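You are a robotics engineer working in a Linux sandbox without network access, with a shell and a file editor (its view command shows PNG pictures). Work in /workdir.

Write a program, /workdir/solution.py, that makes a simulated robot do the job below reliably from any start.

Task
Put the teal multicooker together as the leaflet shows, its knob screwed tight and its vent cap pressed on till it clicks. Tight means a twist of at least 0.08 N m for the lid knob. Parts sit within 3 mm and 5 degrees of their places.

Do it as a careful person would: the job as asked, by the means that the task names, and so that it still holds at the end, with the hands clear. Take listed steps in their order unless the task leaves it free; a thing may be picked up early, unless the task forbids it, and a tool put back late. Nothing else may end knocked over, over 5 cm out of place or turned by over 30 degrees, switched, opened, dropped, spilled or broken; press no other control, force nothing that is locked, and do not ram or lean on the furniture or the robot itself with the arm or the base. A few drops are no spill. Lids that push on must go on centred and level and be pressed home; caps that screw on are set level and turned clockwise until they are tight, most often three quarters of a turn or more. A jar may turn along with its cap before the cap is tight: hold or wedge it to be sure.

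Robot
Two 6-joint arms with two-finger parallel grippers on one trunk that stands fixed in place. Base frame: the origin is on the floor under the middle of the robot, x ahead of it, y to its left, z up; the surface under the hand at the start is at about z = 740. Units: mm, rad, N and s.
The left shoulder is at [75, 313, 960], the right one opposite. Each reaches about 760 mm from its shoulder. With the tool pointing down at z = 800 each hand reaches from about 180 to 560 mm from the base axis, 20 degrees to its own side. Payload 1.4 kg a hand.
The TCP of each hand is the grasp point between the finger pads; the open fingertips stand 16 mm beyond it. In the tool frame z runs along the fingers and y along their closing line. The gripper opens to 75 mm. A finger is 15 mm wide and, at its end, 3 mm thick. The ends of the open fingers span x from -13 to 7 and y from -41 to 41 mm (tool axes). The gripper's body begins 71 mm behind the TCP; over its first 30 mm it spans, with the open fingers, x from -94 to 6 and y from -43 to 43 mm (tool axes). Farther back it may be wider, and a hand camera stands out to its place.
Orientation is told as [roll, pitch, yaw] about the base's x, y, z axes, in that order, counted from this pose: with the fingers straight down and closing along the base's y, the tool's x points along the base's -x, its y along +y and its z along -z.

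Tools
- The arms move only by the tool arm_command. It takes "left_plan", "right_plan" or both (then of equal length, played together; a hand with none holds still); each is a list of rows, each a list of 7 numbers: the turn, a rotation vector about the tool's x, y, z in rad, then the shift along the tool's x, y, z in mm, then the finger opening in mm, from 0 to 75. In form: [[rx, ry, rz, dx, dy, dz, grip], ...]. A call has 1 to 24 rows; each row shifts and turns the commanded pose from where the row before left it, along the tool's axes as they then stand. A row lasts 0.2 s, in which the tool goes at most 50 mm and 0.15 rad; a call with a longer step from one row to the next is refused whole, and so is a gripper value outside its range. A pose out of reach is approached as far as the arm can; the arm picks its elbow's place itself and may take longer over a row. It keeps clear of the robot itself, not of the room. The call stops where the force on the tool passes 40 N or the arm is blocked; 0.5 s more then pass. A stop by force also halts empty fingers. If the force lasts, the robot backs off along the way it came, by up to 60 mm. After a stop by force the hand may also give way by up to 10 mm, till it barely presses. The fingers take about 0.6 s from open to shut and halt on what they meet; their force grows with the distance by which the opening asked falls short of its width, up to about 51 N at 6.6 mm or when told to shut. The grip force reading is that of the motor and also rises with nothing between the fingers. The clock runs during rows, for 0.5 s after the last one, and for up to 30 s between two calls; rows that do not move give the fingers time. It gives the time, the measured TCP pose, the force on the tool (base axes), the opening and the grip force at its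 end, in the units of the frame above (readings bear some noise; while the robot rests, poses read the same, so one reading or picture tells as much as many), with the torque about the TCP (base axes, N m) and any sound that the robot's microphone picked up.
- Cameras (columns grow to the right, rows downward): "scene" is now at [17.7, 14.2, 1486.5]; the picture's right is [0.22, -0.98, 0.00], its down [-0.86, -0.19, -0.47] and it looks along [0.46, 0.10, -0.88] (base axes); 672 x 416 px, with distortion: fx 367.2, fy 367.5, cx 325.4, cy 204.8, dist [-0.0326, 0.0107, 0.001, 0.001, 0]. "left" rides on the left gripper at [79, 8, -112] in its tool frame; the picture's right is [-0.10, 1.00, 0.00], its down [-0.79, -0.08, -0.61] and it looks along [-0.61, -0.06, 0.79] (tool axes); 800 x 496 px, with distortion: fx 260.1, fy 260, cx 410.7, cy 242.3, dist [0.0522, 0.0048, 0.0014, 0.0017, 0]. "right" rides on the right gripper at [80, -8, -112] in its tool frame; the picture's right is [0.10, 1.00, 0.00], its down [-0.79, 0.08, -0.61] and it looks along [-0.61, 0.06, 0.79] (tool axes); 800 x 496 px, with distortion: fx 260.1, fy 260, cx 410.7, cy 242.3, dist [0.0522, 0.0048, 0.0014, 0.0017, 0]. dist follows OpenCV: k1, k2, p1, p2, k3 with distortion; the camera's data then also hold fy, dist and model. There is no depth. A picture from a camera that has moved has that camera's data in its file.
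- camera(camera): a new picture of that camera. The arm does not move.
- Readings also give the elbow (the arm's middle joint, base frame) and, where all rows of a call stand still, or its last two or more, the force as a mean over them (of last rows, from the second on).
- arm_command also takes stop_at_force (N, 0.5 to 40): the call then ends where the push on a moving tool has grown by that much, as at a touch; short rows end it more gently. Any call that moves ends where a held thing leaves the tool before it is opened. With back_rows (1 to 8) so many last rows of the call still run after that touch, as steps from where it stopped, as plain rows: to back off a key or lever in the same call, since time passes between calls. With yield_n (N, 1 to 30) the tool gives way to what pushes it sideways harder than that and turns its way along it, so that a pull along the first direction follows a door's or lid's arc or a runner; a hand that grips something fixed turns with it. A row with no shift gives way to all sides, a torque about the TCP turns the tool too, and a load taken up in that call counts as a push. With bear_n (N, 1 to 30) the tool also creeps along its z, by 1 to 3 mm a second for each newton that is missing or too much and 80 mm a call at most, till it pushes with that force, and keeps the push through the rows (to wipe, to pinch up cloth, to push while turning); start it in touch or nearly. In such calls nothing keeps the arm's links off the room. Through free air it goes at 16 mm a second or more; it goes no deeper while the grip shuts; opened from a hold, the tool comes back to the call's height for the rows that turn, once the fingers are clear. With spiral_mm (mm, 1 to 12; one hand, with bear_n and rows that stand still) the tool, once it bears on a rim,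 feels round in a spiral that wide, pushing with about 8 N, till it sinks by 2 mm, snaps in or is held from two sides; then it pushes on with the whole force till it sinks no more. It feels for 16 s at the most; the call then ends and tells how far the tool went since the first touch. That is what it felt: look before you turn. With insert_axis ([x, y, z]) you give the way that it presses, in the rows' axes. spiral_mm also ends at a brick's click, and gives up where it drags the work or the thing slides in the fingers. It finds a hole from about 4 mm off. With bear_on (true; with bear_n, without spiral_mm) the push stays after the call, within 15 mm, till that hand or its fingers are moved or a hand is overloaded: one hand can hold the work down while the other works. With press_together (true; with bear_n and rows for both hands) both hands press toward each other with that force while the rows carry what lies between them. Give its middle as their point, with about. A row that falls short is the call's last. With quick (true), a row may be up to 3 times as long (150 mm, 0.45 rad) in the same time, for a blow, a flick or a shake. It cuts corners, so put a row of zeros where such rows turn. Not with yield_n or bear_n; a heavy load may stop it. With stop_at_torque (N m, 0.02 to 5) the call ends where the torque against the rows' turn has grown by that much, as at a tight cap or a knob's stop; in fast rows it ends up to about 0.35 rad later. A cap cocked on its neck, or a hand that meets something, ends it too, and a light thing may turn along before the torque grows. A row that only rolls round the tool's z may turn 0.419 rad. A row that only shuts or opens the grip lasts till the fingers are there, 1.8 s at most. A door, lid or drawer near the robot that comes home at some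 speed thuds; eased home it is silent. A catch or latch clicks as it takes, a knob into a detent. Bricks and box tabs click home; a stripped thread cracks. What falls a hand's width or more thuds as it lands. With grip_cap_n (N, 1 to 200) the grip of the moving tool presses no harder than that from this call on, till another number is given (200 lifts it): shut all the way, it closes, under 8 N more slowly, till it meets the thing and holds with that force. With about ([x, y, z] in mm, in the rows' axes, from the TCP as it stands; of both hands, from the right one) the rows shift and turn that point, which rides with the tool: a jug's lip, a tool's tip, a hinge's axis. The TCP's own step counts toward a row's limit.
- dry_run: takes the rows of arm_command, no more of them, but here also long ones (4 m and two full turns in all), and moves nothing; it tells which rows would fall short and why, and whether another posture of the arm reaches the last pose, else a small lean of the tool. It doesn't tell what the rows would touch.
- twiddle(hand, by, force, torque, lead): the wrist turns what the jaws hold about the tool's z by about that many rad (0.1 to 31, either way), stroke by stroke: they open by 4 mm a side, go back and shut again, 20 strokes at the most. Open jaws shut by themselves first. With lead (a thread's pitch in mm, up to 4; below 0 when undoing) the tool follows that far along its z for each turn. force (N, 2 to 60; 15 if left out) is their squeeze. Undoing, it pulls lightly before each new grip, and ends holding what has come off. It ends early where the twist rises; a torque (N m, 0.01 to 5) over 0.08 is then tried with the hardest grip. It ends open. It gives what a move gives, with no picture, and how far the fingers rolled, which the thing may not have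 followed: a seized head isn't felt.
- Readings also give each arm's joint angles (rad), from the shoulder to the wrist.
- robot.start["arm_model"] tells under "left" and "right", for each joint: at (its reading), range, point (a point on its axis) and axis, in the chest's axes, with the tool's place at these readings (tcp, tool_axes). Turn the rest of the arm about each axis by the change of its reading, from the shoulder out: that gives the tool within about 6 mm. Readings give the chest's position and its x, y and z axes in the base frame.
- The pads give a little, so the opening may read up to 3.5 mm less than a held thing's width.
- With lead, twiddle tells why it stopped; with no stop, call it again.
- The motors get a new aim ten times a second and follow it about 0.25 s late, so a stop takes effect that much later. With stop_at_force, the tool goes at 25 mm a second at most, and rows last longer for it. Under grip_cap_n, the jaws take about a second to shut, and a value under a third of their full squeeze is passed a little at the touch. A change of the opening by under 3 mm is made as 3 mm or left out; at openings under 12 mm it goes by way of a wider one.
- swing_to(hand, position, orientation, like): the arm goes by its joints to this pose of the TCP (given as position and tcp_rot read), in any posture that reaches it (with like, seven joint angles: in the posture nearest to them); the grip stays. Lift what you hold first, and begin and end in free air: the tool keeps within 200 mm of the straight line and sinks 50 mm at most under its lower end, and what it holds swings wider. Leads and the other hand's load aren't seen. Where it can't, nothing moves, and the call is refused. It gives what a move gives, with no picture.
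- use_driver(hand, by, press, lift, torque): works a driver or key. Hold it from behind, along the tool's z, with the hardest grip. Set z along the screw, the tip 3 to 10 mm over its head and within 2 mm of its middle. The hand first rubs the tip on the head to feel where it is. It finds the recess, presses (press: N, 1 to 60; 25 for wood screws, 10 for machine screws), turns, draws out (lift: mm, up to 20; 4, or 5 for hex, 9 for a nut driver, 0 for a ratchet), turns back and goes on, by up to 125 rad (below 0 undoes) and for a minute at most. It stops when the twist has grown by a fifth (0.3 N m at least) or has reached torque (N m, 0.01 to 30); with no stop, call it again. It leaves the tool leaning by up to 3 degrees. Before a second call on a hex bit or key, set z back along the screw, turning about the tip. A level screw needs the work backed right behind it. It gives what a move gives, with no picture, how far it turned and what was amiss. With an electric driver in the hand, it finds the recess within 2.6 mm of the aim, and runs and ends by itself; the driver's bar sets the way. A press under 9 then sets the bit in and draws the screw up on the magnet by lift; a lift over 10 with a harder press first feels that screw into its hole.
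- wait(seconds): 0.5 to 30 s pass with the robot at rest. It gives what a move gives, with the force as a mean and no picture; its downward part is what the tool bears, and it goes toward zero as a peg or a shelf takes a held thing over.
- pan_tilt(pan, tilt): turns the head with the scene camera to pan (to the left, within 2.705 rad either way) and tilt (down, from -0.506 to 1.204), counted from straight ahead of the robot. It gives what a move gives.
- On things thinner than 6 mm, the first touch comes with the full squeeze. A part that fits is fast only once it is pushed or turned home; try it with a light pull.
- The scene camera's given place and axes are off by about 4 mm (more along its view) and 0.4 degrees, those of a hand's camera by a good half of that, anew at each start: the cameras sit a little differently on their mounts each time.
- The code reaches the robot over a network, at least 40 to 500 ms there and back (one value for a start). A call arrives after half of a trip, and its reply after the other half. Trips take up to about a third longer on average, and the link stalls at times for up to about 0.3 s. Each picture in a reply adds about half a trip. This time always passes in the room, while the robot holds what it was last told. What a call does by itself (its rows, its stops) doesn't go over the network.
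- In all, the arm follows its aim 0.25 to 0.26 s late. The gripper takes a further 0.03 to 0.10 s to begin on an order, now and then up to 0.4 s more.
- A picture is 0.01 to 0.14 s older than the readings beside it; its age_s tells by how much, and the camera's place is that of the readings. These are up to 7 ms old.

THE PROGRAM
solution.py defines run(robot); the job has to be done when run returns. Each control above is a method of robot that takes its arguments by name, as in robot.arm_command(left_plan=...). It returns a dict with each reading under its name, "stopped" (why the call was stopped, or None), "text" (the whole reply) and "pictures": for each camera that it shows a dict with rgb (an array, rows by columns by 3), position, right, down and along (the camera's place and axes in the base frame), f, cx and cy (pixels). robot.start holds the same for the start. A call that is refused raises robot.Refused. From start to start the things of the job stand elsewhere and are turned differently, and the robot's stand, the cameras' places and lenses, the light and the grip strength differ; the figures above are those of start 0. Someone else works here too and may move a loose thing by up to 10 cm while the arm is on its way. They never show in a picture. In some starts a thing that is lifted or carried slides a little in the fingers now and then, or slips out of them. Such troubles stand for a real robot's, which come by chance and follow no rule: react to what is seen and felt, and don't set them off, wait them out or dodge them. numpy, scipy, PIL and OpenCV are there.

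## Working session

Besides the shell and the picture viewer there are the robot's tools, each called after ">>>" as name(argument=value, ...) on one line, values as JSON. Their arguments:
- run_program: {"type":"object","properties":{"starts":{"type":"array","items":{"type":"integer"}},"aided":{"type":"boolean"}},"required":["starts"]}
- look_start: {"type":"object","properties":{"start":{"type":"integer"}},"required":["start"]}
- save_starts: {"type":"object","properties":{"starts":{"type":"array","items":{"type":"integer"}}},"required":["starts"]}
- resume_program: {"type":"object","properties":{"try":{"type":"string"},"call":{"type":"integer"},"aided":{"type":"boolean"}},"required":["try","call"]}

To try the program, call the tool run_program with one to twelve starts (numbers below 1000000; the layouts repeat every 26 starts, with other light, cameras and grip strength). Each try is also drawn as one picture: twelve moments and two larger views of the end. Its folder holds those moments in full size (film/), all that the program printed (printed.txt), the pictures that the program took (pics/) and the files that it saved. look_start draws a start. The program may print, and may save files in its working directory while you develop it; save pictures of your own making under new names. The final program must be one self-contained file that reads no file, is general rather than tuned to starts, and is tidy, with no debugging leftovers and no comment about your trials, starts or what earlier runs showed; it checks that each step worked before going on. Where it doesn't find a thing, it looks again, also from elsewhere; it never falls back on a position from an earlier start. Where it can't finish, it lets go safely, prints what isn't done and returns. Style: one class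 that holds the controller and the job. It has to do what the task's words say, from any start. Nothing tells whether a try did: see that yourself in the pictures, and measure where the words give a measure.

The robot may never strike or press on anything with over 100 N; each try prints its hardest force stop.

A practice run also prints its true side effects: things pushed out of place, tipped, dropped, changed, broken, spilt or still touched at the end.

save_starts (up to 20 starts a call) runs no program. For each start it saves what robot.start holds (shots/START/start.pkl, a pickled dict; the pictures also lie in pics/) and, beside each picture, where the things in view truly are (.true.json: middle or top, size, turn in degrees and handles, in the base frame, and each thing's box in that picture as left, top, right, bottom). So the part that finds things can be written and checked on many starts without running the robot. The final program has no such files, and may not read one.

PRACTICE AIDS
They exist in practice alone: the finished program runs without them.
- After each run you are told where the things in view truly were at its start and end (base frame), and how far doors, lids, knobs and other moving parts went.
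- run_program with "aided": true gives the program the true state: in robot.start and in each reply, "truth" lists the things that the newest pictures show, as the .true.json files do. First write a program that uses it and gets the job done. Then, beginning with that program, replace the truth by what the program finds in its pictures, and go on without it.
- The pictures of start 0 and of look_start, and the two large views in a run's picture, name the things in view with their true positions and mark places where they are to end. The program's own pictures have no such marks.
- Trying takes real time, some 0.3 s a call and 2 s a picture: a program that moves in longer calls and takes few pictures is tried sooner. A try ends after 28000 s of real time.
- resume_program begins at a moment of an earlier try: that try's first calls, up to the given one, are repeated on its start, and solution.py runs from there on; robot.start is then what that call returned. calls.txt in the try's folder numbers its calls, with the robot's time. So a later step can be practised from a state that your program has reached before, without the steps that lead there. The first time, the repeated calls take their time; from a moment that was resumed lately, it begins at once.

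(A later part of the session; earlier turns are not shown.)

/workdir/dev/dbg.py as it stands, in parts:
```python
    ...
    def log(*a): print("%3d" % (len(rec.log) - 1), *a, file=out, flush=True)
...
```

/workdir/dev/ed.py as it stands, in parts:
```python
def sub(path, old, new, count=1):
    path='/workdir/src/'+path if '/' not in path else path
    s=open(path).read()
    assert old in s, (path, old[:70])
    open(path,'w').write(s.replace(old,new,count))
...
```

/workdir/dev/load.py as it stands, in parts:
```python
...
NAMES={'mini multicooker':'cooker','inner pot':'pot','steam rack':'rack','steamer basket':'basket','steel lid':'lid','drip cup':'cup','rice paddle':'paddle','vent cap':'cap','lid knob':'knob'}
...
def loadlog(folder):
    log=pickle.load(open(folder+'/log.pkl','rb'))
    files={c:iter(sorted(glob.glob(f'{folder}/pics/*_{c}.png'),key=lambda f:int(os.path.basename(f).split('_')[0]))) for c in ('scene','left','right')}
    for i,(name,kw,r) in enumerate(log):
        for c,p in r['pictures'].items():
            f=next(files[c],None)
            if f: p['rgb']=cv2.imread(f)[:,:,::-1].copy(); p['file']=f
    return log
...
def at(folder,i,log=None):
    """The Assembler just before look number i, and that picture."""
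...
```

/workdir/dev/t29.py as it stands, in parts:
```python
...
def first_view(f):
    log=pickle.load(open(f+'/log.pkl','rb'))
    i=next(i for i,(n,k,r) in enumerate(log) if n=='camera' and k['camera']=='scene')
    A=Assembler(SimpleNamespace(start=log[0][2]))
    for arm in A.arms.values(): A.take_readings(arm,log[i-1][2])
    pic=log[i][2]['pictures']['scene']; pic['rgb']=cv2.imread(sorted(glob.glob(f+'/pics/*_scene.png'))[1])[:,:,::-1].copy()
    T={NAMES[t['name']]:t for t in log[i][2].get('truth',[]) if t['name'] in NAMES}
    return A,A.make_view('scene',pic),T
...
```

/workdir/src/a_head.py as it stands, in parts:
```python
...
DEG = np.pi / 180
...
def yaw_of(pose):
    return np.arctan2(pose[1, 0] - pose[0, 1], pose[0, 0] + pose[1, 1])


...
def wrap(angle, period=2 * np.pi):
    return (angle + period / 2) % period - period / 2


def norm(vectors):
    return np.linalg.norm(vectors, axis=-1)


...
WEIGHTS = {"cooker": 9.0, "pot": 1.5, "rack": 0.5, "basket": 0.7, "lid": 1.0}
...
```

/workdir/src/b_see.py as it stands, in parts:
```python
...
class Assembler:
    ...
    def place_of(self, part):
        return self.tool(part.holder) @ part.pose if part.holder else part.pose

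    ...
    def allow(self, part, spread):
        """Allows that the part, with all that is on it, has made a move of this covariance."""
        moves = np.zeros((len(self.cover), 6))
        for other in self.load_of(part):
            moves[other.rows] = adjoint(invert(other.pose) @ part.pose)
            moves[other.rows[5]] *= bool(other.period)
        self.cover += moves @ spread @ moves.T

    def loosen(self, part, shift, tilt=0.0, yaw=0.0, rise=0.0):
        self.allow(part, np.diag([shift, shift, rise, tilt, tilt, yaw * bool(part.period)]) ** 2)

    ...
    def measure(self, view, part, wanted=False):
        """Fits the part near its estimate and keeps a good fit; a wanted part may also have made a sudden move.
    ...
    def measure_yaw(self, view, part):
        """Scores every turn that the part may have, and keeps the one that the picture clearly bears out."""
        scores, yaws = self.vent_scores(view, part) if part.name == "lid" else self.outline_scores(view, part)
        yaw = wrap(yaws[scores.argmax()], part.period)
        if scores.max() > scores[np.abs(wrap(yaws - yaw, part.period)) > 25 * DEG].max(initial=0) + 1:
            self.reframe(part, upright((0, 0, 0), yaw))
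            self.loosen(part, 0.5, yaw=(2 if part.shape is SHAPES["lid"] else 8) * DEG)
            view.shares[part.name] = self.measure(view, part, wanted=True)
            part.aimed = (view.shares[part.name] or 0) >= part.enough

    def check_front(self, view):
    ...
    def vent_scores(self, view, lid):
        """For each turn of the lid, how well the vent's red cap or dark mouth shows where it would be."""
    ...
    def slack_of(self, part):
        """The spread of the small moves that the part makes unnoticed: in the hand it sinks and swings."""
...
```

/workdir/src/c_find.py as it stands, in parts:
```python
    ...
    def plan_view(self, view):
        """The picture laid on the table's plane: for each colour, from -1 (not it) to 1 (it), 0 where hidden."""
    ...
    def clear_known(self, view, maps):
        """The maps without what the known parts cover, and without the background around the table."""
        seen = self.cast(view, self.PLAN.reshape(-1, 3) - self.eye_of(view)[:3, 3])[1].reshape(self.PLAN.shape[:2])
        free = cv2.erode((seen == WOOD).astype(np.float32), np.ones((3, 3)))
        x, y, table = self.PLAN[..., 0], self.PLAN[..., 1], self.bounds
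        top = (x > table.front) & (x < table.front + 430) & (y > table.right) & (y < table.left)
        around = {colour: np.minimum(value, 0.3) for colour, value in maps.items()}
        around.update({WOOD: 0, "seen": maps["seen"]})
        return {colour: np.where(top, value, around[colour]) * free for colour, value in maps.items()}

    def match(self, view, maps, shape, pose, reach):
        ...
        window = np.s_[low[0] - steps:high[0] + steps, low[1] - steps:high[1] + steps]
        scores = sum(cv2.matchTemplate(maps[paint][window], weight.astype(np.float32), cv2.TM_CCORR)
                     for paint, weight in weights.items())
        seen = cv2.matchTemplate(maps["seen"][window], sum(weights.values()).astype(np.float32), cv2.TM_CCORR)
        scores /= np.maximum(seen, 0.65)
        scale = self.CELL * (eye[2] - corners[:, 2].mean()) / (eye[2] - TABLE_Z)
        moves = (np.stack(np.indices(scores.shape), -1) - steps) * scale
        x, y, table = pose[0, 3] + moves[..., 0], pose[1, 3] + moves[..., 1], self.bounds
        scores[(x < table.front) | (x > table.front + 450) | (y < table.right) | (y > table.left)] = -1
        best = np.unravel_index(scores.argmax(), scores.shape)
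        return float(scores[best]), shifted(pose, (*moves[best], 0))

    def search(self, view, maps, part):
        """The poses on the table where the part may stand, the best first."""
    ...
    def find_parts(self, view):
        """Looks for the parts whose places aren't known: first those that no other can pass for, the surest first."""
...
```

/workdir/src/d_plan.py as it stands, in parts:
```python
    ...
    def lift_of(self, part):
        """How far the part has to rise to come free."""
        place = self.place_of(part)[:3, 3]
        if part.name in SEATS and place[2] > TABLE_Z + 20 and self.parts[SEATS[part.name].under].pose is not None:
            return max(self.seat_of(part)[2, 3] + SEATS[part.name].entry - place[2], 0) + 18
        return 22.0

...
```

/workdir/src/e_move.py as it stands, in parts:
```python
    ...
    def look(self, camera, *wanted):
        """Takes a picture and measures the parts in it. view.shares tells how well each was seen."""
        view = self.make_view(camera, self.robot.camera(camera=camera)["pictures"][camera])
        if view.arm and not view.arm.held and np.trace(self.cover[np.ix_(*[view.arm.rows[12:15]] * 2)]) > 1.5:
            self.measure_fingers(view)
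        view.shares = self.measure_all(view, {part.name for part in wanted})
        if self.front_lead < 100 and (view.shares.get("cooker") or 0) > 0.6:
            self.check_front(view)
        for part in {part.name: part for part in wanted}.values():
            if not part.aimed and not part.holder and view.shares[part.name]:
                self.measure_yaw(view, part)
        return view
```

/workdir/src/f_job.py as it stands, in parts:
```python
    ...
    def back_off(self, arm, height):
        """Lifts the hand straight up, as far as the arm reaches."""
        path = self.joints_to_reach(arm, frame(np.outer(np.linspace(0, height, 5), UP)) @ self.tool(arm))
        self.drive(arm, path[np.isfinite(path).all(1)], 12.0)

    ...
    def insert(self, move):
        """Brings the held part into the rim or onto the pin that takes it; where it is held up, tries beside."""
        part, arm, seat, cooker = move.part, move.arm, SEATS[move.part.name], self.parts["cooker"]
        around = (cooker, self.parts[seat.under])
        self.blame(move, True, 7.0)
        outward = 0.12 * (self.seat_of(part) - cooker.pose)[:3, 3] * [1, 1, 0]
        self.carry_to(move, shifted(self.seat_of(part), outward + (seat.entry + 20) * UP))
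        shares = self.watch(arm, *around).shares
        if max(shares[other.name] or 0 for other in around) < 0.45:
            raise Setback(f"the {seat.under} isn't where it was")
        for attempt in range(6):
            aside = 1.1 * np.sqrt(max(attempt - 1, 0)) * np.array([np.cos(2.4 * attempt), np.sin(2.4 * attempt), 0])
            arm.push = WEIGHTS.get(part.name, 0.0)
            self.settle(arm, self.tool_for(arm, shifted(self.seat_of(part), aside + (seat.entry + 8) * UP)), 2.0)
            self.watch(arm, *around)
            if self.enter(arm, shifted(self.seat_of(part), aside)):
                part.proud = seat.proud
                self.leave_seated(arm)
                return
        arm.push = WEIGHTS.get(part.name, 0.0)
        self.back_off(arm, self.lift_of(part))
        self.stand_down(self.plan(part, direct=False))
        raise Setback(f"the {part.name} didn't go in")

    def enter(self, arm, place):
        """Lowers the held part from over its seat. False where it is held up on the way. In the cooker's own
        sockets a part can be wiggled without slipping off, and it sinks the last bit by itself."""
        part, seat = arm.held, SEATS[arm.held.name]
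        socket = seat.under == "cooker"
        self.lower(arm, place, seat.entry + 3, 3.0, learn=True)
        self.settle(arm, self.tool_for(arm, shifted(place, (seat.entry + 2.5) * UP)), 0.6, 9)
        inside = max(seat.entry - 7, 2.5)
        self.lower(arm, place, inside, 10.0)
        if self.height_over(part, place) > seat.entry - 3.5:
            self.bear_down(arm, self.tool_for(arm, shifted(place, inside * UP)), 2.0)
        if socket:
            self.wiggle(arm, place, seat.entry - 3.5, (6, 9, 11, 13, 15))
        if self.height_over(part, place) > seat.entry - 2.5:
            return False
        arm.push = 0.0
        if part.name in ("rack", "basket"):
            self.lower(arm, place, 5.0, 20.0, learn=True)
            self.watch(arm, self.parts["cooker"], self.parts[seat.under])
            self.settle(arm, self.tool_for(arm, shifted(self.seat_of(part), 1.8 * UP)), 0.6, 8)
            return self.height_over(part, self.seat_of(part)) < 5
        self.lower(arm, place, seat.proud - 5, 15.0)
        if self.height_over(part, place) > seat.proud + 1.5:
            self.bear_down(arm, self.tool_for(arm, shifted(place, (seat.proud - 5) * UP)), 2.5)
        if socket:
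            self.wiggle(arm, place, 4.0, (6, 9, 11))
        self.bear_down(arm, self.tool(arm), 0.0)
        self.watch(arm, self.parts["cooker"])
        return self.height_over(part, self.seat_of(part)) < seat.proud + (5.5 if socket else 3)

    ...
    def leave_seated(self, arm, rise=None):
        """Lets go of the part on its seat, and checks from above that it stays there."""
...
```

```bash
cd /workdir; cat > dev/t40.py <<'EOF'
"""vent peak at every close look that wants the lid, till the cap is seated"""
exec(open('/workdir/dev/load.py').read())
import re
for f in sys.argv[1:]:
    L=open(f+'/trace.txt').read().split('\n'); log=loadlog(f); o=os.path.basename(f)
    for l in L:
        if ' look ' in l and 'scene' not in l and '| lid' in l:
            i=int(l.split()[0]); A,v=at(f,i,log); lid=A.parts['lid']
            if A.parts['cap'].seated or A.parts['cap'].merged: break
            if not lid.aimed or lid.pose is None: continue
            w=[A.parts[n] for n in re.findall(r'\| (\w+)',l)]
            for p in w:
                A.allow(p,A.slack_of(p)); A.measure(v,p,True)
            s,y=A.vent_scores(v,lid); y=wrap(y); k=s.argmax(); near=np.abs(y)<25*DEG
            T={NAMES[t['name']]:t for t in log[i][2]['truth'] if t['name'] in NAMES}
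            e=wrap(T['lid']['yaw']*DEG-yaw_of(A.place_of(lid)))/DEG if 'lid' in T else np.nan
            print(o,i,'%s best %.1f at %.0f s0 %.1f other %.1f true %.0f'%('held' if lid.holder else 'cap' if A.parts['cap'].holder else 'free',s[k],y[k]/DEG,s[0],s[np.abs(wrap(y-y[k]))>25*DEG].max(),e),flush=True)
EOF
(python3 dev/t40.py runs/039_start* runs/041_start* > /tmp/a.txt 2>&1 &) ; timeout 560 python3 dev/t40.py runs/038_start* runs/035_start* > /tmp/b.txt 2>&1; sleep 5; cat /tmp/a.txt /tmp/b.txt | wc -l; cat /tmp/a.txt /tmp/b.txt | awk '$7>1 || $7<-1' | head -70; cat /tmp/a.txt /tmp/b.txt | awk '$7<=1 && $7>=-1 {print int($5)}' | sort -n | uniq -c; cat /tmp/a.txt /tmp/b.txt | awk '{print int($11*2)/2}' | sort -n | uniq -c
```

```text
332
039_start209 161 held best 0.1 at -124 s0 -0.0 other 0.0 true 0
039_start209 165 held best 0.2 at -125 s0 -0.0 other 0.1 true -0
039_start209 168 held best 0.4 at 163 s0 -0.0 other 0.2 true -1
039_start209 171 held best 0.6 at 163 s0 -0.0 other 0.1 true -0
039_start209 180 held best 0.3 at 69 s0 -0.0 other 0.2 true -0
039_start209 207 cap best 2.0 at 2 s0 0.7 other 1.2 true -0
039_start221 182 free best 0.1 at 170 s0 0.0 other 0.0 true 0
039_start221 186 held best 0.1 at -100 s0 -0.0 other 0.0 true -0
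039_start221 189 held best 0.1 at 52 s0 -0.0 other 0.0 true -0
039_start221 192 held best 0.5 at 34 s0 -0.0 other 0.1 true -0
039_start221 195 held best 0.2 at -119 s0 -0.0 other 0.1 true -0
039_start221 208 held best 1.5 at 48 s0 0.0 other 0.3 true -0
039_start221 232 cap best 1.3 at 2 s0 0.4 other 0.5 true -0
039_start221 245 cap best 1.8 at 2 s0 0.1 other 0.4 true 1
039_start225 193 held best 5.0 at -21 s0 5.0 other 1.8 true 1
039_start227 144 free best 0.0 at 123 s0 -0.0 other 0.0 true 0
039_start227 146 free best 0.2 at 41 s0 -0.0 other 0.1 true 1
039_start227 149 held best 0.1 at -138 s0 -0.0 other 0.1 true 0
039_start227 152 held best 0.4 at -136 s0 -0.0 other 0.1 true 1
039_start227 155 held best 0.1 at 52 s0 -0.0 other 0.1 true 0
039_start227 158 held best 0.1 at 53 s0 -0.0 other 0.0 true -0
039_start227 170 held best 0.0 at -49 s0 -0.0 other 0.0 true 1
039_start227 174 free best 0.0 at -33 s0 0.0 other 0.0 true 0
039_start229 268 held best 7.0 at -3 s0 -0.8 other 1.1 true -3
039_start229 270 held best 6.6 at -2 s0 -0.0 other 1.1 true -2
039_start229 278 held best 6.2 at -2 s0 0.7 other 1.0 true -3
039_start230 234 cap best 0.2 at 177 s0 -0.0 other 0.1 true -0
039_start231 173 free best 0.5 at 111 s0 -0.0 other 0.1 true 0
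039_start231 222 cap best 0.3 at -7 s0 0.0 other 0.2 true -1
039_start233 181 free best 6.1 at 2 s0 4.1 other 1.0 true 0
038_start160 165 free best 0.0 at -67 s0 -0.0 other 0.0 true -0
038_start160 167 free best 0.1 at -64 s0 0.0 other 0.0 true 0
038_start160 170 free best 0.0 at 143 s0 0.0 other 0.0 true 0
038_start160 177 held best 0.0 at 142 s0 -0.0 other 0.0 true 0
038_start160 180 held best 0.0 at 142 s0 -0.0 other 0.0 true 0
038_start160 184 held best 0.0 at -128 s0 -0.0 other 0.0 true 1
038_start160 187 held best 0.0 at 40 s0 -0.0 other 0.0 true 1
038_start160 193 held best 0.1 at -135 s0 -0.0 other 0.0 true 0
038_start160 197 free best 0.1 at -135 s0 -0.0 other 0.0 true 0
038_start162 179 cap best 0.3 at 167 s0 0.3 other 0.3 true -0
038_start167 210 cap best 0.1 at -140 s0 -0.0 other 0.1 true -0
038_start185 149 free best 0.3 at 125 s0 -0.0 other 0.1 true -1
035_start114 315 free best 0.2 at 47 s0 -0.0 other 0.1 true 0
035_start114 318 held best 0.1 at 129 s0 -0.0 other 0.1 true 1
035_start114 321 held best 0.3 at -2 s0 -0.0 other 0.2 true 1
035_start114 324 held best 0.4 at -2 s0 -0.0 other 0.3 true 0
035_start114 326 held best 0.7 at -2 s0 -0.0 other 0.3 true 1
035_start114 333 held best 0.3 at -25 s0 -0.0 other 0.3 true 0
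035_start114 358 cap best 0.4 at 10 s0 -0.0 other 0.4 true 0
035_start160 223 free best 0.3 at -14 s0 -0.0 other 0.1 true -0
035_start162 142 free best 0.1 at 24 s0 -0.0 other 0.0 true -0
035_start162 144 free best 0.0 at 42 s0 0.0 other 0.0 true -0
035_start162 146 free best 0.0 at 144 s0 -0.0 other 0.0 true -0
035_start162 149 held best 0.1 at -42 s0 -0.0 other 0.0 true -0
035_start162 152 held best 0.0 at -43 s0 -0.0 other 0.0 true 0
035_start162 157 held best 0.0 at -71 s0 -0.0 other 0.0 true 0
035_start162 159 held best 0.0 at -173 s0 -0.0 other 0.0 true 0
035_start162 167 held best 0.0 at 177 s0 -0.0 other 0.0 true 0
035_start162 170 free best 0.0 at 75 s0 -0.0 other 0.0 true 0
035_start162 189 cap best 0.5 at -32 s0 -0.0 other 0.1 true 1
035_start184 130 free best 0.5 at 2 s0 -0.0 other 0.1 true 0
      2 0
      5 1
      9 2
     14 3
     35 4
     92 5
    103 6
     11 7
    260 0
     30 0.5
     18 1
      8 1.5
      9 2
      3 2.5
      1 3
      2 3.5
      1 4
```

```bash
cd /workdir; cat > /tmp/e4.py <<'EOF'
exec(open('/workdir/dev/ed.py').read())
B,E,F='b_see.py','e_move.py','f_job.py'
sub(B,'''        """Scores every turn that the part may have, and keeps the one that the picture clearly bears out."""
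''','''        """Scores every turn that the part may have, and keeps the one that the picture clearly bears out. A turn
        that was taken as sure gives way only to a far better one nearby."""
''')
sub(B,'''        if scores.max() > scores[np.abs(wrap(yaws - yaw, part.period)) > 25 * DEG].max(initial=0) + 1:
''','''        if part.aimed and (abs(yaw) > 25 * DEG or scores.max() < max(3, 2 * scores[0])):
            return
        if scores.max() > scores[np.abs(wrap(yaws - yaw, part.period)) > 25 * DEG].max(initial=0) + 1:
''')
sub(B,'''            part.aimed = (view.shares[part.name] or 0) >= part.enough
''','''            part.aimed |= (view.shares[part.name] or 0) >= part.enough
''')
sub(E,'''        """Takes a picture and measures the parts in it. view.shares tells how well each was seen."""
''','''        """Takes a picture and measures the parts in it. view.shares tells how well each was seen. The bare lid's
        outline doesn't show when it has turned, so its vent is sought each time."""
''')
sub(E,'''            if not part.aimed and not part.holder and view.shares[part.name]:
''','''            bare_lid = part.name == "lid" and not self.parts["cap"].seated
            if view.shares[part.name] and (bare_lid or not part.aimed and not part.holder):
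''')
sub(F,'''        arm.push = WEIGHTS.get(part.name, 0.0)
        self.back_off(arm, self.lift_of(part))
''','''        arm.push = WEIGHTS.get(part.name, 0.0)
        self.loosen(self.parts[seat.under], 1.5, yaw=3 * DEG)
        self.parts["lid"].aimed &= part.name != "cap"
        self.back_off(arm, self.lift_of(part))
''')
sub(F,'''        arm.push = 0.0
        self.leave_seated(arm)
        return False
''','''        arm.push, lid.aimed = 0.0, False
        self.leave_seated(arm)
        return False
''')
EOF
python3 /tmp/e4.py; python3 dev/t39.py | cut -c1-75 | sed -n 7,22p; grep -nE "FOUND|RECOVER|FORGET|TABLE|END|TAKE (cup|cooker|paddle)" runs/041_start2012/trace.txt | sed -E 's/ +/ /g' | cut -c1-190
```

```text
198_right share 0.77 yaw 27.3 sd 0.4 cooker -75.5 peaks [ 0.  1. -1.  2.] [
201_right share 0.81 yaw -81.2 sd 0.5 cooker -75.5 peaks [  0.  -1.   1. -2
204_right share 0.83 yaw -81.7 sd 0.4 cooker -75.5 peaks [  0.  -1.   1. 15
216_right share 0.82 yaw -81.8 sd 0.4 cooker -75.5 peaks [  0.  -1.   1. 15
220_right share 0.93 yaw -82.2 sd 0.5 cooker -75.5 peaks [  0.  -1.   1. -1
223_scene share 0.87 yaw -82.2 sd 0.5 cooker -75.5 peaks [-10.   0.   1. -1
224_scene share 0.89 yaw -82.3 sd 0.6 cooker -75.5 peaks [-10.   0.   1. -1
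226_right share 0.00 yaw -82.3 sd 0.6 cooker -75.5 peaks [0. 1. 2. 3.] [0. 
229_right share 0.00 yaw -82.3 sd 0.6 cooker -75.5 peaks [0. 1. 2. 3.] [0. 
231_right share 0.00 yaw -82.3 sd 0.6 cooker -75.5 peaks [0. 1. 2. 3.] [0. 
234_right share 0.00 yaw -82.3 sd 0.6 cooker -75.5 peaks [0. 1. 2. 3.] [0. 
236_right share 0.00 yaw -82.3 sd 0.6 cooker -75.5 peaks [0. 1. 2. 3.] [0. 
239_right share 0.91 yaw -82.1 sd 0.4 cooker -75.5 peaks [ 0.  1. -1.  2.] 
241_right share 0.83 yaw -82.2 sd 0.4 cooker -75.4 peaks [ 0.  1.  2. -1.] 
248_right share 0.83 yaw -82.2 sd 0.4 cooker -75.4 peaks [ 1.  0.  2. -1.] 
255_right share 0.87 yaw -82.2 sd 0.4 cooker -75.3 peaks [ 0.  2.  1. -1.] 
2: 4 TABLE {'front': np.float64(255.0), 'right': np.float64(-425.0), 'left': np.float64(615.0)}
3: 4 FOUND scene rack [ 584.2 -101.6 740. ] yaw -0 share 0.98 [594.0, -101.0, 765.0]
4: 4 FOUND scene lid [ 378.1 -112.3 740. ] yaw -0 share 0.98 [386.0, -114.0, 763.0]
5: 4 FOUND scene pot [362. 198.4 740. ] yaw 0 share 0.75 [366.0, 197.0, 782.0]
7: 4 FOUND scene cooker [566.5 118.4 740. ] yaw -86 share 0.87 [569.0, 119.0, 792.0]
8: 4 FOUND scene basket [528.4 401.2 740. ] yaw 0 share 0.84 [531.0, 399.0, 763.0]
9: 4 FOUND scene knob [ 468.8 -250. 740. ] yaw -0 share 1.00 [479.0, -252.0, 755.0]
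10: 4 FOUND scene cap [ 505.8 -196.8 740. ] yaw 0 share 0.94 [516.0, -198.0, 749.0]
11: 4 FOUND scene paddle [417.7 528.7 740. ] yaw 44 share 0.85 [419.0, 526.0, 807.0]
42: 43 TAKE cooker left cost 48.7 heading 0 kind 0 tilt 0 spot [480. 90.] yaw 90 t 28
521:553 RECOVER Setback: the cup can't be found.
547:595 RECOVER Setback: the cup can't be found.
549:598 FOUND scene cup [671.8 502.7 740. ] yaw 43 share 0.98 [680.0, 503.0, 766.0]
550:598 TAKE cup left cost 11.5 heading 0 kind 0 tilt 51 spot [365. -35.] yaw 315 t 128
580:628 TAKE cup right cost 2.4 heading 90 kind 0 tilt 40 spot None yaw 270 t 132
615:662 TAKE paddle left cost 1.8 heading 90 kind 0 tilt 8 spot None yaw 180 t 137
657:705 END pot[1.1 +0] rac[1.5 +1] bas[0.5 +0] lid[1.5 +0 y+0] cap[1.5 +0] kno[1.5 +0] cup[1.8 +0 y+1] pad[0.5 +0 y+0]
```

View /workdir/runs/041_start2012/o004.jpg

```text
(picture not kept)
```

```bash
cd /workdir; cat > dev/t41.py <<'EOF'
"""candidates of the small parts in the first survey, with the big ones known: right ones and best wrong ones"""
__name__='x'
exec(open('/workdir/dev/t29.py').read())
for f in sys.argv[1:]:
    A,v,T=first_view(f); A.find_parts(v); maps=A.plan_view(v); o=os.path.basename(f)[4:]
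    for n in ('cup','paddle','knob','cap'):
        p=A.parts[n]; keep=p.pose; o+=' | '+n
        cover=np.diag([5,5,0,0,0,8*DEG*bool(p.period)])**2+A.MODEL_NOISE
        p.pose=None; free=A.clear_known(v,maps)
        for score,pose in A.search(v,free,p):
            if n in T and norm(pose[:2,3]-T[n]['centre'][:2])<25:
                fit=A.fit(v,p,pose,cover); o+=' %.2f/%.2f'%(score,fit.share if fit else 0); keep=keep if keep is not None else pose; break
        else: o+=' MISS'
        p.pose=keep; free=A.clear_known(v,maps); found=A.search(v,free,p); p.pose=None
        w=[(s,(A.fit(v,p,pose,cover) or SimpleNamespace(share=0)).share) for s,pose in found]
        if w: o+=' (%.2f/%.2f)'%max(w,key=sum)
        p.pose=keep
    print(o,flush=True)
EOF
(python3 dev/t41.py runs/039_start* > /tmp/a.txt 2>&1 &) ; python3 dev/t41.py runs/041_start* runs/035_start* > /tmp/b.txt 2>&1; sleep 10; cat /tmp/b.txt /tmp/a.txt
```

```text
start2009 | cup 0.61/0.94 (0.27/0.94) | paddle 0.64/0.93 (0.32/0.42) | knob 0.84/1.00 (0.36/0.80) | cap 0.85/0.94 (0.36/0.94)
start2012 | cup MISS (0.19/0.71) | paddle 0.53/0.48 (0.24/0.56) | knob 0.83/1.00 (0.81/0.14) | cap 0.78/0.94 (0.37/0.94)
start114 | cup MISS (0.20/0.65) | paddle 0.52/0.86 (0.25/0.47) | knob 0.86/1.00 (0.62/0.43) | cap 0.76/0.89 (0.36/0.85)
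start148 | cup 0.64/0.99 (0.30/0.99) | paddle 0.86/0.97 (0.32/0.97) | knob 0.93/1.00 (0.36/1.00) | cap 0.63/0.80 (0.25/0.00)
start160 | cup 0.42/0.99 (0.24/0.99) | paddle 0.43/0.81 (0.32/0.59) | knob 0.83/1.00 (0.35/1.00) | cap 0.74/0.85 (0.36/0.85)
start162 | cup 0.49/0.98 (0.26/0.99) | paddle 0.35/0.83 (0.24/0.40) | knob 0.83/0.99 (0.34/0.99) | cap 0.69/0.85 (0.37/0.85)
start164 | cup 0.59/0.99 (0.33/0.72) | paddle 0.52/0.72 (0.29/0.73) | knob 0.87/1.00 (0.34/1.00) | cap 0.86/0.99 (0.37/0.99)
start167 | cup 0.57/0.98 (0.17/0.72) | paddle 0.85/0.97 (0.32/0.97) | knob 0.78/1.00 (0.36/0.64) | cap 0.81/0.94 (0.36/0.94)
start168 | cup 0.62/0.99 (0.32/0.99) | paddle 0.68/0.94 (0.26/0.94) | knob 0.89/1.00 (0.36/1.00) | cap 0.77/0.80 (0.36/0.80)
start182 | cup 0.58/0.99 (0.35/0.99) | paddle 0.78/0.93 (0.33/0.46) | knob 0.57/1.00 (0.32/1.00) | cap 0.67/0.81 (0.37/0.81)
start184 | cup 0.57/0.99 (0.34/0.90) | paddle 0.50/0.78 (0.30/0.72) | knob 0.82/1.00 (0.35/1.00) | cap 0.68/0.90 (0.37/0.90)
start185 | cup 0.69/0.94 (0.20/0.75) | paddle 0.48/0.84 (0.28/0.69) | knob 0.90/1.00 (0.58/0.49) | cap 0.83/0.99 (0.37/0.99)
start209 | cup 0.70/0.99 (0.30/0.99) | paddle 0.50/0.66 (0.31/0.74) | knob 0.90/1.00 (0.37/1.00) | cap 0.72/0.94 (0.37/0.94)
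start221 | cup 0.60/0.99 (0.31/0.99) | paddle 0.77/0.94 (0.34/0.94) | knob 0.66/1.00 (0.32/1.00) | cap 0.79/0.94 (0.37/0.94)
start222 | cup 0.55/0.98 (0.22/0.98) | paddle 0.78/0.91 (0.23/0.90) | knob 0.72/1.00 (0.49/0.72) | cap 0.80/0.85 (0.38/0.85)
start223 | cup 0.57/0.99 (0.36/0.58) | paddle 0.62/0.82 (0.27/0.84) | knob 0.66/1.00 (0.32/1.00) | cap 0.71/0.86 (0.38/0.86)
start224 | cup 0.68/0.99 (0.32/0.99) | paddle 0.52/0.64 (0.27/0.94) | knob 0.88/1.00 (0.58/0.65) | cap 0.77/0.90 (0.37/0.90)
start225 | cup 0.44/0.98 (0.20/0.73) | paddle 0.75/0.94 (0.24/0.44) | knob 0.86/1.00 (0.37/1.00) | cap 0.76/0.85 (0.37/0.85)
start227 | cup 0.62/0.99 (0.27/0.99) | paddle 0.39/0.66 (0.23/0.43) | knob 0.85/1.00 (0.36/1.00) | cap 0.79/0.90 (0.36/0.90)
start228 | cup 0.66/0.99 (0.28/0.99) | paddle 0.80/0.67 (0.31/0.46) | knob 0.83/1.00 (0.34/1.00) | cap 0.85/0.99 (0.37/0.99)
start229 | cup 0.47/0.98 (0.21/0.99) | paddle 0.64/0.91 (0.32/0.26) | knob 0.92/1.00 (0.46/0.29) | cap 0.82/0.99 (0.36/0.99)
start230 | cup 0.49/0.99 (0.19/0.70) | paddle 0.79/0.95 (0.30/0.95) | knob 0.80/1.00 (0.32/0.59) | cap 0.80/0.99 (0.37/0.99)
start231 | cup 0.63/0.96 (0.34/0.96) | paddle MISS (0.23/0.35) | knob 0.83/1.00 (0.32/1.00) | cap 0.89/0.99 (0.35/0.99)
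start233 | cup 0.62/0.99 (0.27/0.98) | paddle 0.80/0.88 (0.34/0.15) | knob 0.89/1.00 (0.35/1.00) | cap 0.48/0.87 (0.20/0.88)
```

```bash
cd /workdir; cat > dev/t42.py <<'EOF'
"""find_parts on every first survey: what is missing or wrong"""
__name__='x'
exec(open('/workdir/dev/t29.py').read())
for f in sys.argv[1:]:
    if not os.path.exists(f+'/log.pkl'): continue
    try: A,v,T=first_view(f)
    except Exception as e: continue
    if len(T)<7: continue
    A.find_parts(v)
    bad=[n+(':missing' if p.pose is None else ':WRONG%s'%p.pose[:2,3]) for n,p in A.parts.items() if p.pose is None or n in T and norm(p.pose[:2,3]-T[n]['centre'][:2])>22]
    print(os.path.basename(f),bad,'deepest %.0f'%(max(t['centre'][0] for t in T.values())-A.bounds.front),flush=True)
EOF
python3 - <<'EOF'
exec(open('/workdir/dev/ed.py').read())
sub('c_find.py',"(x < table.front + 430)","(x < table.front + 490)")
EOF
(python3 dev/t42.py runs/039_start* runs/034_start* runs/038_start* > /tmp/a.txt 2>&1 &) ; python3 dev/t42.py runs/041_start* runs/035_start* runs/028_start* runs/032_start* > /tmp/b.txt 2>&1; sleep 20; cat /tmp/b.txt /tmp/a.txt | paste - - - 
```

```text
041_start2009 [] deepest 362	041_start2012 [] deepest 425	035_start114 [] deepest 408
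035_start148 [] deepest 389	035_start160 [] deepest 300	035_start162 [] deepest 403
035_start164 ['paddle:missing'] deepest 360	035_start167 [] deepest 377	035_start168 [] deepest 335
035_start182 [] deepest 316	035_start184 [] deepest 318	035_start185 [] deepest 310
028_start15 [] deepest 348	028_start17 [] deepest 332	028_start25 [] deepest 346
028_start27 [] deepest 370	028_start29 [] deepest 310	028_start31 [] deepest 342
028_start32 [] deepest 398	028_start36 [] deepest 422	032_start119 [] deepest 350
032_start25 [] deepest 346	039_start209 [] deepest 370	039_start221 [] deepest 339
039_start222 [] deepest 348	039_start223 [] deepest 353	039_start224 [] deepest 374
039_start225 [] deepest 334	039_start227 ['paddle:missing'] deepest 345	039_start228 [] deepest 320
039_start229 [] deepest 356	039_start230 [] deepest 376	039_start231 [] deepest 349
039_start233 [] deepest 343	034_start105 [] deepest 362	034_start109 [] deepest 342
034_start111 [] deepest 362	034_start114 [] deepest 408	034_start127 ['paddle:WRONG[462. 277.]'] deepest 352
034_start139 [] deepest 388	034_start148 [] deepest 389	034_start154 [] deepest 372
038_start160 [] deepest 300	038_start162 [] deepest 403	038_start167 [] deepest 377
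038_start185 [] deepest 310		
```

```bash
cd /workdir; python3 - <<'EOF'
exec(open('/workdir/dev/ed.py').read())
sub('c_find.py',"(x > table.front + 450)","(x > table.front + 465)")
EOF
(python3 dev/t42.py runs/039_start* runs/034_start* runs/038_start* > /tmp/a.txt 2>&1 &) ; python3 dev/t42.py runs/041_start* runs/035_start* runs/028_start* runs/032_start* > /tmp/b.txt 2>&1; sleep 15; cat /tmp/b.txt /tmp/a.txt | grep -v "\[\] "; cat /tmp/b.txt /tmp/a.txt | wc -l; grep -E "paddle" runs/034_start127/trace.txt | grep -E "FOUND|FORGET|RECOVER" | cut -c1-140; ./mk.sh dev/rec.py dev/dbg.py dev/p10.py
```

```text
035_start164 ['paddle:missing'] deepest 360
039_start227 ['paddle:missing'] deepest 345
034_start127 ['paddle:WRONG[462. 277.]'] deepest 352
46
  4 FOUND scene paddle [461.9 277.  740. ] up yaw 120 share 0.59 [423.0, 250.0, 807.0]
523 FORGET paddle
523 RECOVER Setback: the paddle isn't where it was.
526 FOUND scene paddle [428.6 251.5 740. ] up yaw 87 share 0.95 [423.0, 250.0, 807.0]
2094 solution.py
```

>>> run_program(starts=[244,241,243,255,257,250,251,254,256,247], aided=true)

```text
start 244: the program ran to its end; ended at 953 s after 567 calls; force stops 2, the hardest at 40 N; side effects: none; picture: runs/042_start244/film.png
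truly, at the start (base frame, mm): mini multicooker middle [569.0, 118.0, 792.0], turned -85.0 degrees; inner pot middle [366.0, 197.0, 782.0], turned -123.0 degrees; steam rack middle [594.0, -102.0, 765.0], turned -83.0 degrees; steamer basket middle [531.0, 399.0, 763.0], turned -71.0 degrees; steel lid middle [386.0, -114.0, 763.0], turned -97.0 degrees; drip cup middle [680.0, 502.0, 766.0], turned 133.0 degrees; rice paddle middle [419.0, 526.0, 807.0], turned -137.0 degrees; vent cap middle [516.0, -199.0, 749.0], turned 85.0 degrees; lid knob middle [479.0, -252.0, 755.0], turned 64.0 degrees
truly, at the end (base frame, mm): mini multicooker middle [426.0, 29.0, 792.0], turned 30.0 degrees; inner pot middle [424.0, 32.0, 822.0], turned -113.0 degrees; steamer basket middle [425.0, 32.0, 870.0], turned -150.0 degrees; steel lid middle [425.0, 33.0, 909.0], turned 31.0 degrees; drip cup middle [335.0, -21.0, 801.0], turned 120.0 degrees; rice paddle middle [515.0, 82.0, 842.0], turned 30.0 degrees; vent cap middle [462.0, 55.0, 913.0], turned 87.0 degrees; lid knob middle [425.0, 33.0, 935.0], turned 109.0 degrees
Setback: the knob isn't down in its place.
Setback: the left hand is held up.
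The multicooker is together.

start 241: the program ran to its end; ended at 776 s after 268 calls; force stops 0; side effects: none; picture: runs/042_start241/film.png
truly, at the start (base frame, mm): mini multicooker middle [464.0, 65.0, 792.0], turned 5.0 degrees; inner pot middle [362.0, 343.0, 782.0], turned 99.0 degrees; steam rack middle [541.0, -244.0, 765.0], turned -86.0 degrees; steamer basket middle [538.0, 285.0, 763.0], turned -96.0 degrees; steel lid middle [351.0, -169.0, 763.0], turned 27.0 degrees; drip cup middle [579.0, 417.0, 766.0], turned 154.0 degrees; rice paddle middle [494.0, 432.0, 807.0], turned -149.0 degrees; vent cap middle [379.0, -333.0, 749.0], turned -29.0 degrees; lid knob middle [482.0, -101.0, 755.0], turned -20.0 degrees; rice cooker cord middle [604.0, 688.0, 922.0]
truly, at the end (base frame, mm): mini multicooker middle [330.0, 86.0, 792.0], turned -91.0 degrees; inner pot middle [332.0, 87.0, 822.0], turned 72.0 degrees; steam rack middle [468.0, -97.0, 779.0], turned -40.0 degrees; steamer basket middle [538.0, 285.0, 763.0], turned -96.0 degrees; steel lid middle [351.0, -169.0, 763.0], turned 27.0 degrees; drip cup middle [579.0, 417.0, 766.0], turned 154.0 degrees; rice paddle middle [494.0, 432.0, 807.0], turned -149.0 degrees; vent cap middle [379.0, -333.0, 749.0], turned -29.0 degrees
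Setback: the rack slipped out of the fingers.
Setback: the rack isn't where it was.
Setback: the rack isn't where it was.
Setback: the rack can't be found.
Setback: the rack isn't where it was.
Setback: the rack isn't where it was.
Setback: the rack can't be found.
Not done: putting the rack in its place, putting the basket in its place, putting the lid in its place, putting the cap in its place, pressing the cap on, putting the knob in its place, screwing the knob tight, setting the lid straight, putting the cup in its place, putting the paddle in its place, checking the whole.

start 243: the program ran to its end; ended at 906 s after 556 calls; force stops 0; side effects: none; picture: runs/042_start243/film.png
truly, at the start (base frame, mm): mini multicooker middle [426.0, 110.0, 792.0], turned -99.0 degrees; inner pot middle [442.0, 365.0, 782.0], turned -94.0 degrees; steam rack middle [486.0, -323.0, 765.0], turned 107.0 degrees; steamer basket middle [334.0, 524.0, 763.0], turned 180.0 degrees; steel lid middle [472.0, -165.0, 763.0], turned 92.0 degrees; drip cup middle [559.0, 445.0, 766.0], turned 137.0 degrees; rice paddle middle [448.0, 470.0, 807.0], turned 104.0 degrees; vent cap middle [598.0, -235.0, 749.0], turned 147.0 degrees; lid knob middle [295.0, -275.0, 755.0], turned 25.0 degrees
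truly, at the end (base frame, mm): mini multicooker middle [426.0, 110.0, 792.0], turned -99.0 degrees; inner pot middle [428.0, 109.0, 822.0], turned -167.0 degrees; steamer basket middle [428.0, 110.0, 870.0], turned 80.0 degrees; steel lid middle [428.0, 110.0, 909.0], turned -99.0 degrees; drip cup middle [445.0, 212.0, 801.0], turned -9.0 degrees; rice paddle middle [413.0, 8.0, 842.0], turned 81.0 degrees; vent cap middle [421.0, 67.0, 913.0], turned -163.0 degrees; lid knob middle [428.0, 110.0, 935.0], turned 75.0 degrees
The multicooker is together.

start 255: the program ran to its end; ended at 968 s after 528 calls; force stops 0; side effects: none; picture: runs/042_start255/film.png
truly, at the start (base frame, mm): mini multicooker middle [474.0, 72.0, 792.0], turned -3.0 degrees; inner pot middle [382.0, 261.0, 782.0], turned 11.0 degrees; steam rack middle [611.0, -210.0, 765.0], turned -84.0 degrees; steamer basket middle [560.0, 304.0, 763.0], turned -88.0 degrees; steel lid middle [426.0, -198.0, 763.0], turned -55.0 degrees; drip cup middle [376.0, 453.0, 766.0], turned -157.0 degrees; rice paddle middle [495.0, 418.0, 807.0], turned -124.0 degrees; vent cap middle [561.0, -83.0, 749.0], turned 52.0 degrees; lid knob middle [503.0, -332.0, 755.0], turned -17.0 degrees
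truly, at the end (base frame, mm): mini multicooker middle [388.0, 21.0, 792.0], turned -105.0 degrees; inner pot middle [389.0, 20.0, 822.0], turned 13.0 degrees; steamer basket middle [390.0, 20.0, 870.0], turned -169.0 degrees; steel lid middle [390.0, 20.0, 909.0], turned -105.0 degrees; drip cup middle [417.0, 121.0, 801.0], turned 75.0 degrees; rice paddle middle [364.0, -81.0, 842.0], turned -105.0 degrees; vent cap middle [379.0, -22.0, 913.0], turned 98.0 degrees; lid knob middle [390.0, 20.0, 935.0], turned 29.0 degrees
Setback: the basket isn't where it was.
The multicooker is together.

start 257: the program ran to its end; ended at 801 s after 484 calls; force stops 0; side effects: none; picture: runs/042_start257/film.png
truly, at the start (base frame, mm): mini multicooker middle [485.0, 71.0, 792.0], turned -177.0 degrees; inner pot middle [366.0, 361.0, 782.0], turned -91.0 degrees; steam rack middle [551.0, -214.0, 765.0], turned -4.0 degrees; steamer basket middle [547.0, 253.0, 763.0], turned -95.0 degrees; steel lid middle [358.0, -159.0, 763.0], turned 49.0 degrees; drip cup middle [569.0, 398.0, 766.0], turned 60.0 degrees; rice paddle middle [423.0, 250.0, 807.0], turned 85.0 degrees; vent cap middle [400.0, -327.0, 749.0], turned 13.0 degrees; lid knob middle [536.0, -63.0, 755.0], turned 137.0 degrees; rice cooker cord middle [604.0, 688.0, 922.0]
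truly, at the end (base frame, mm): mini multicooker middle [349.0, 109.0, 792.0], turned -76.0 degrees; inner pot middle [350.0, 110.0, 822.0], turned -123.0 degrees; steamer basket middle [351.0, 110.0, 870.0], turned -179.0 degrees; steel lid middle [352.0, 110.0, 909.0], turned -77.0 degrees; drip cup middle [327.0, 211.0, 801.0], turned 14.0 degrees; rice paddle middle [377.0, 10.0, 842.0], turned 105.0 degrees; vent cap middle [362.0, 69.0, 913.0], turned 72.0 degrees; lid knob middle [352.0, 110.0, 935.0], turned 167.0 degrees
The multicooker is together.

start 250: the program ran to its end; ended at 995 s after 559 calls; force stops 0; side effects: none; picture: runs/042_start250/film.png
truly, at the start (base frame, mm): mini multicooker middle [410.0, 86.0, 792.0], turned 2.0 degrees; inner pot middle [303.0, 286.0, 782.0], turned 104.0 degrees; steam rack middle [547.0, -178.0, 765.0], turned -80.0 degrees; steamer basket middle [497.0, 325.0, 763.0], turned -24.0 degrees; steel lid middle [379.0, -166.0, 763.0], turned -13.0 degrees; drip cup middle [519.0, 461.0, 766.0], turned -102.0 degrees; rice paddle middle [589.0, 477.0, 807.0], turned -148.0 degrees; vent cap middle [511.0, -77.0, 749.0], turned -77.0 degrees; lid knob middle [407.0, -288.0, 755.0], turned -119.0 degrees
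truly, at the end (base frame, mm): mini multicooker middle [329.0, 36.0, 792.0], turned -120.0 degrees; inner pot middle [330.0, 35.0, 822.0], turned 104.0 degrees; steamer basket middle [331.0, 36.0, 870.0], turned -80.0 degrees; steel lid middle [331.0, 36.0, 909.0], turned -120.0 degrees; drip cup middle [382.0, 125.0, 801.0], turned 150.0 degrees; rice paddle middle [280.0, -56.0, 842.0], turned -120.0 degrees; vent cap middle [310.0, -1.0, 913.0], turned -45.0 degrees; lid knob middle [331.0, 36.0, 935.0], turned -73.0 degrees
Setback: the rack isn't where it was.
Setback: the pot isn't where it was.
The multicooker is together.

start 251: the program ran to its end; ended at 787 s after 508 calls; force stops 0; side effects: none; picture: runs/042_start251/film.png
truly, at the start (base frame, mm): mini multicooker middle [438.0, 77.0, 792.0], turned 136.0 degrees; inner pot middle [367.0, 316.0, 782.0], turned -91.0 degrees; steam rack middle [538.0, -172.0, 765.0], turned -88.0 degrees; steamer basket middle [549.0, 347.0, 763.0], turned -125.0 degrees; steel lid middle [369.0, -274.0, 763.0], turned -167.0 degrees; drip cup middle [350.0, 515.0, 766.0], turned 151.0 degrees; rice paddle middle [286.0, 446.0, 807.0], turned -67.0 degrees; vent cap middle [410.0, -106.0, 749.0], turned -83.0 degrees; lid knob middle [509.0, -348.0, 755.0], turned -112.0 degrees
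truly, at the end (base frame, mm): mini multicooker middle [331.0, 77.0, 792.0], turned 74.0 degrees; inner pot middle [330.0, 77.0, 822.0], turned -127.0 degrees; steamer basket middle [330.0, 78.0, 870.0], turned 170.0 degrees; steel lid middle [330.0, 79.0, 909.0], turned 75.0 degrees; drip cup middle [300.0, -22.0, 801.0], turned 74.0 degrees; rice paddle middle [358.0, 177.0, 842.0], turned -106.0 degrees; vent cap middle [341.0, 120.0, 913.0], turned -54.0 degrees; lid knob middle [330.0, 79.0, 935.0], turned -53.0 degrees
The multicooker is together.

start 254: the program ran to its end; ended at 839 s after 532 calls; force stops 0; side effects: none; picture: runs/042_start254/film.png
truly, at the start (base frame, mm): mini multicooker middle [458.0, 130.0, 792.0], turned -165.0 degrees; inner pot middle [303.0, 395.0, 782.0], turned 166.0 degrees; steam rack middle [526.0, -85.0, 765.0], turned -81.0 degrees; steamer basket middle [540.0, 355.0, 763.0], turned -90.0 degrees; steel lid middle [367.0, -125.0, 763.0], turned 97.0 degrees; drip cup middle [423.0, 401.0, 766.0], turned 45.0 degrees; rice paddle middle [436.0, 307.0, 807.0], turned -8.0 degrees; vent cap middle [506.0, -243.0, 749.0], turned 67.0 degrees; lid knob middle [347.0, -273.0, 755.0], turned -12.0 degrees
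truly, at the end (base frame, mm): mini multicooker middle [366.0, 132.0, 792.0], turned -59.0 degrees; inner pot middle [368.0, 133.0, 822.0], turned 72.0 degrees; steamer basket middle [367.0, 133.0, 870.0], turned -124.0 degrees; steel lid middle [368.0, 133.0, 909.0], turned -61.0 degrees; drip cup middle [316.0, 222.0, 801.0], turned -59.0 degrees; rice paddle middle [422.0, 44.0, 842.0], turned -59.0 degrees; vent cap middle [390.0, 96.0, 913.0], turned 127.0 degrees; lid knob middle [368.0, 133.0, 935.0], turned 3.0 degrees
Setback: the lid slipped out of the fingers.
The multicooker is together.

start 256: the program ran to its end; ended at 941 s after 549 calls; force stops 0; side effects: none; picture: runs/042_start256/film.png
truly, at the start (base frame, mm): mini multicooker middle [457.0, 68.0, 792.0], turned -162.0 degrees; inner pot middle [365.0, 326.0, 782.0], turned -138.0 degrees; steam rack middle [536.0, -161.0, 765.0], turned -174.0 degrees; steamer basket middle [541.0, 317.0, 763.0], turned -89.0 degrees; steel lid middle [323.0, -141.0, 763.0], turned 173.0 degrees; drip cup middle [584.0, 461.0, 766.0], turned 157.0 degrees; rice paddle middle [504.0, 443.0, 807.0], turned -20.0 degrees; vent cap middle [441.0, -234.0, 749.0], turned 173.0 degrees; lid knob middle [596.0, -317.0, 755.0], turned -10.0 degrees; rice cooker plug middle [524.0, 720.0, 963.0], turned 90.0 degrees
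truly, at the end (base frame, mm): mini multicooker middle [346.0, 99.0, 792.0], turned -75.0 degrees; inner pot middle [347.0, 101.0, 822.0], turned -167.0 degrees; steamer basket middle [348.0, 101.0, 870.0], turned -120.0 degrees; steel lid middle [348.0, 101.0, 909.0], turned -75.0 degrees; drip cup middle [321.0, 200.0, 801.0], turned 15.0 degrees; rice paddle middle [377.0, 0.0, 842.0], turned -75.0 degrees; vent cap middle [359.0, 60.0, 913.0], turned -142.0 degrees; lid knob middle [348.0, 101.0, 935.0], turned 50.0 degrees
The multicooker is together.

start 247: the program ran to its end; ended at 908 s after 489 calls; force stops 0; side effects: none; picture: runs/042_start247/film.png
truly, at the start (base frame, mm): mini multicooker middle [446.0, 135.0, 792.0], turned 22.0 degrees; inner pot middle [319.0, 357.0, 782.0], turned 98.0 degrees; steam rack middle [547.0, -131.0, 765.0], turned -97.0 degrees; steamer basket middle [554.0, 383.0, 763.0], turned -86.0 degrees; steel lid middle [375.0, -187.0, 763.0], turned -155.0 degrees; drip cup middle [272.0, 496.0, 766.0], turned 152.0 degrees; rice paddle middle [432.0, 450.0, 807.0], turned -84.0 degrees; vent cap middle [503.0, -291.0, 749.0], turned 79.0 degrees; lid knob middle [411.0, -43.0, 755.0], turned -107.0 degrees
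truly, at the end (base frame, mm): mini multicooker middle [347.0, 113.0, 792.0], turned -91.0 degrees; inner pot middle [350.0, 113.0, 822.0], turned 3.0 degrees; steamer basket middle [349.0, 113.0, 870.0], turned -136.0 degrees; steel lid middle [349.0, 112.0, 909.0], turned -91.0 degrees; drip cup middle [352.0, 216.0, 801.0], turned -1.0 degrees; rice paddle middle [348.0, 9.0, 842.0], turned -91.0 degrees; vent cap middle [348.0, 69.0, 913.0], turned 150.0 degrees; lid knob middle [349.0, 112.0, 935.0], turned -123.0 degrees
The multicooker is together.
```

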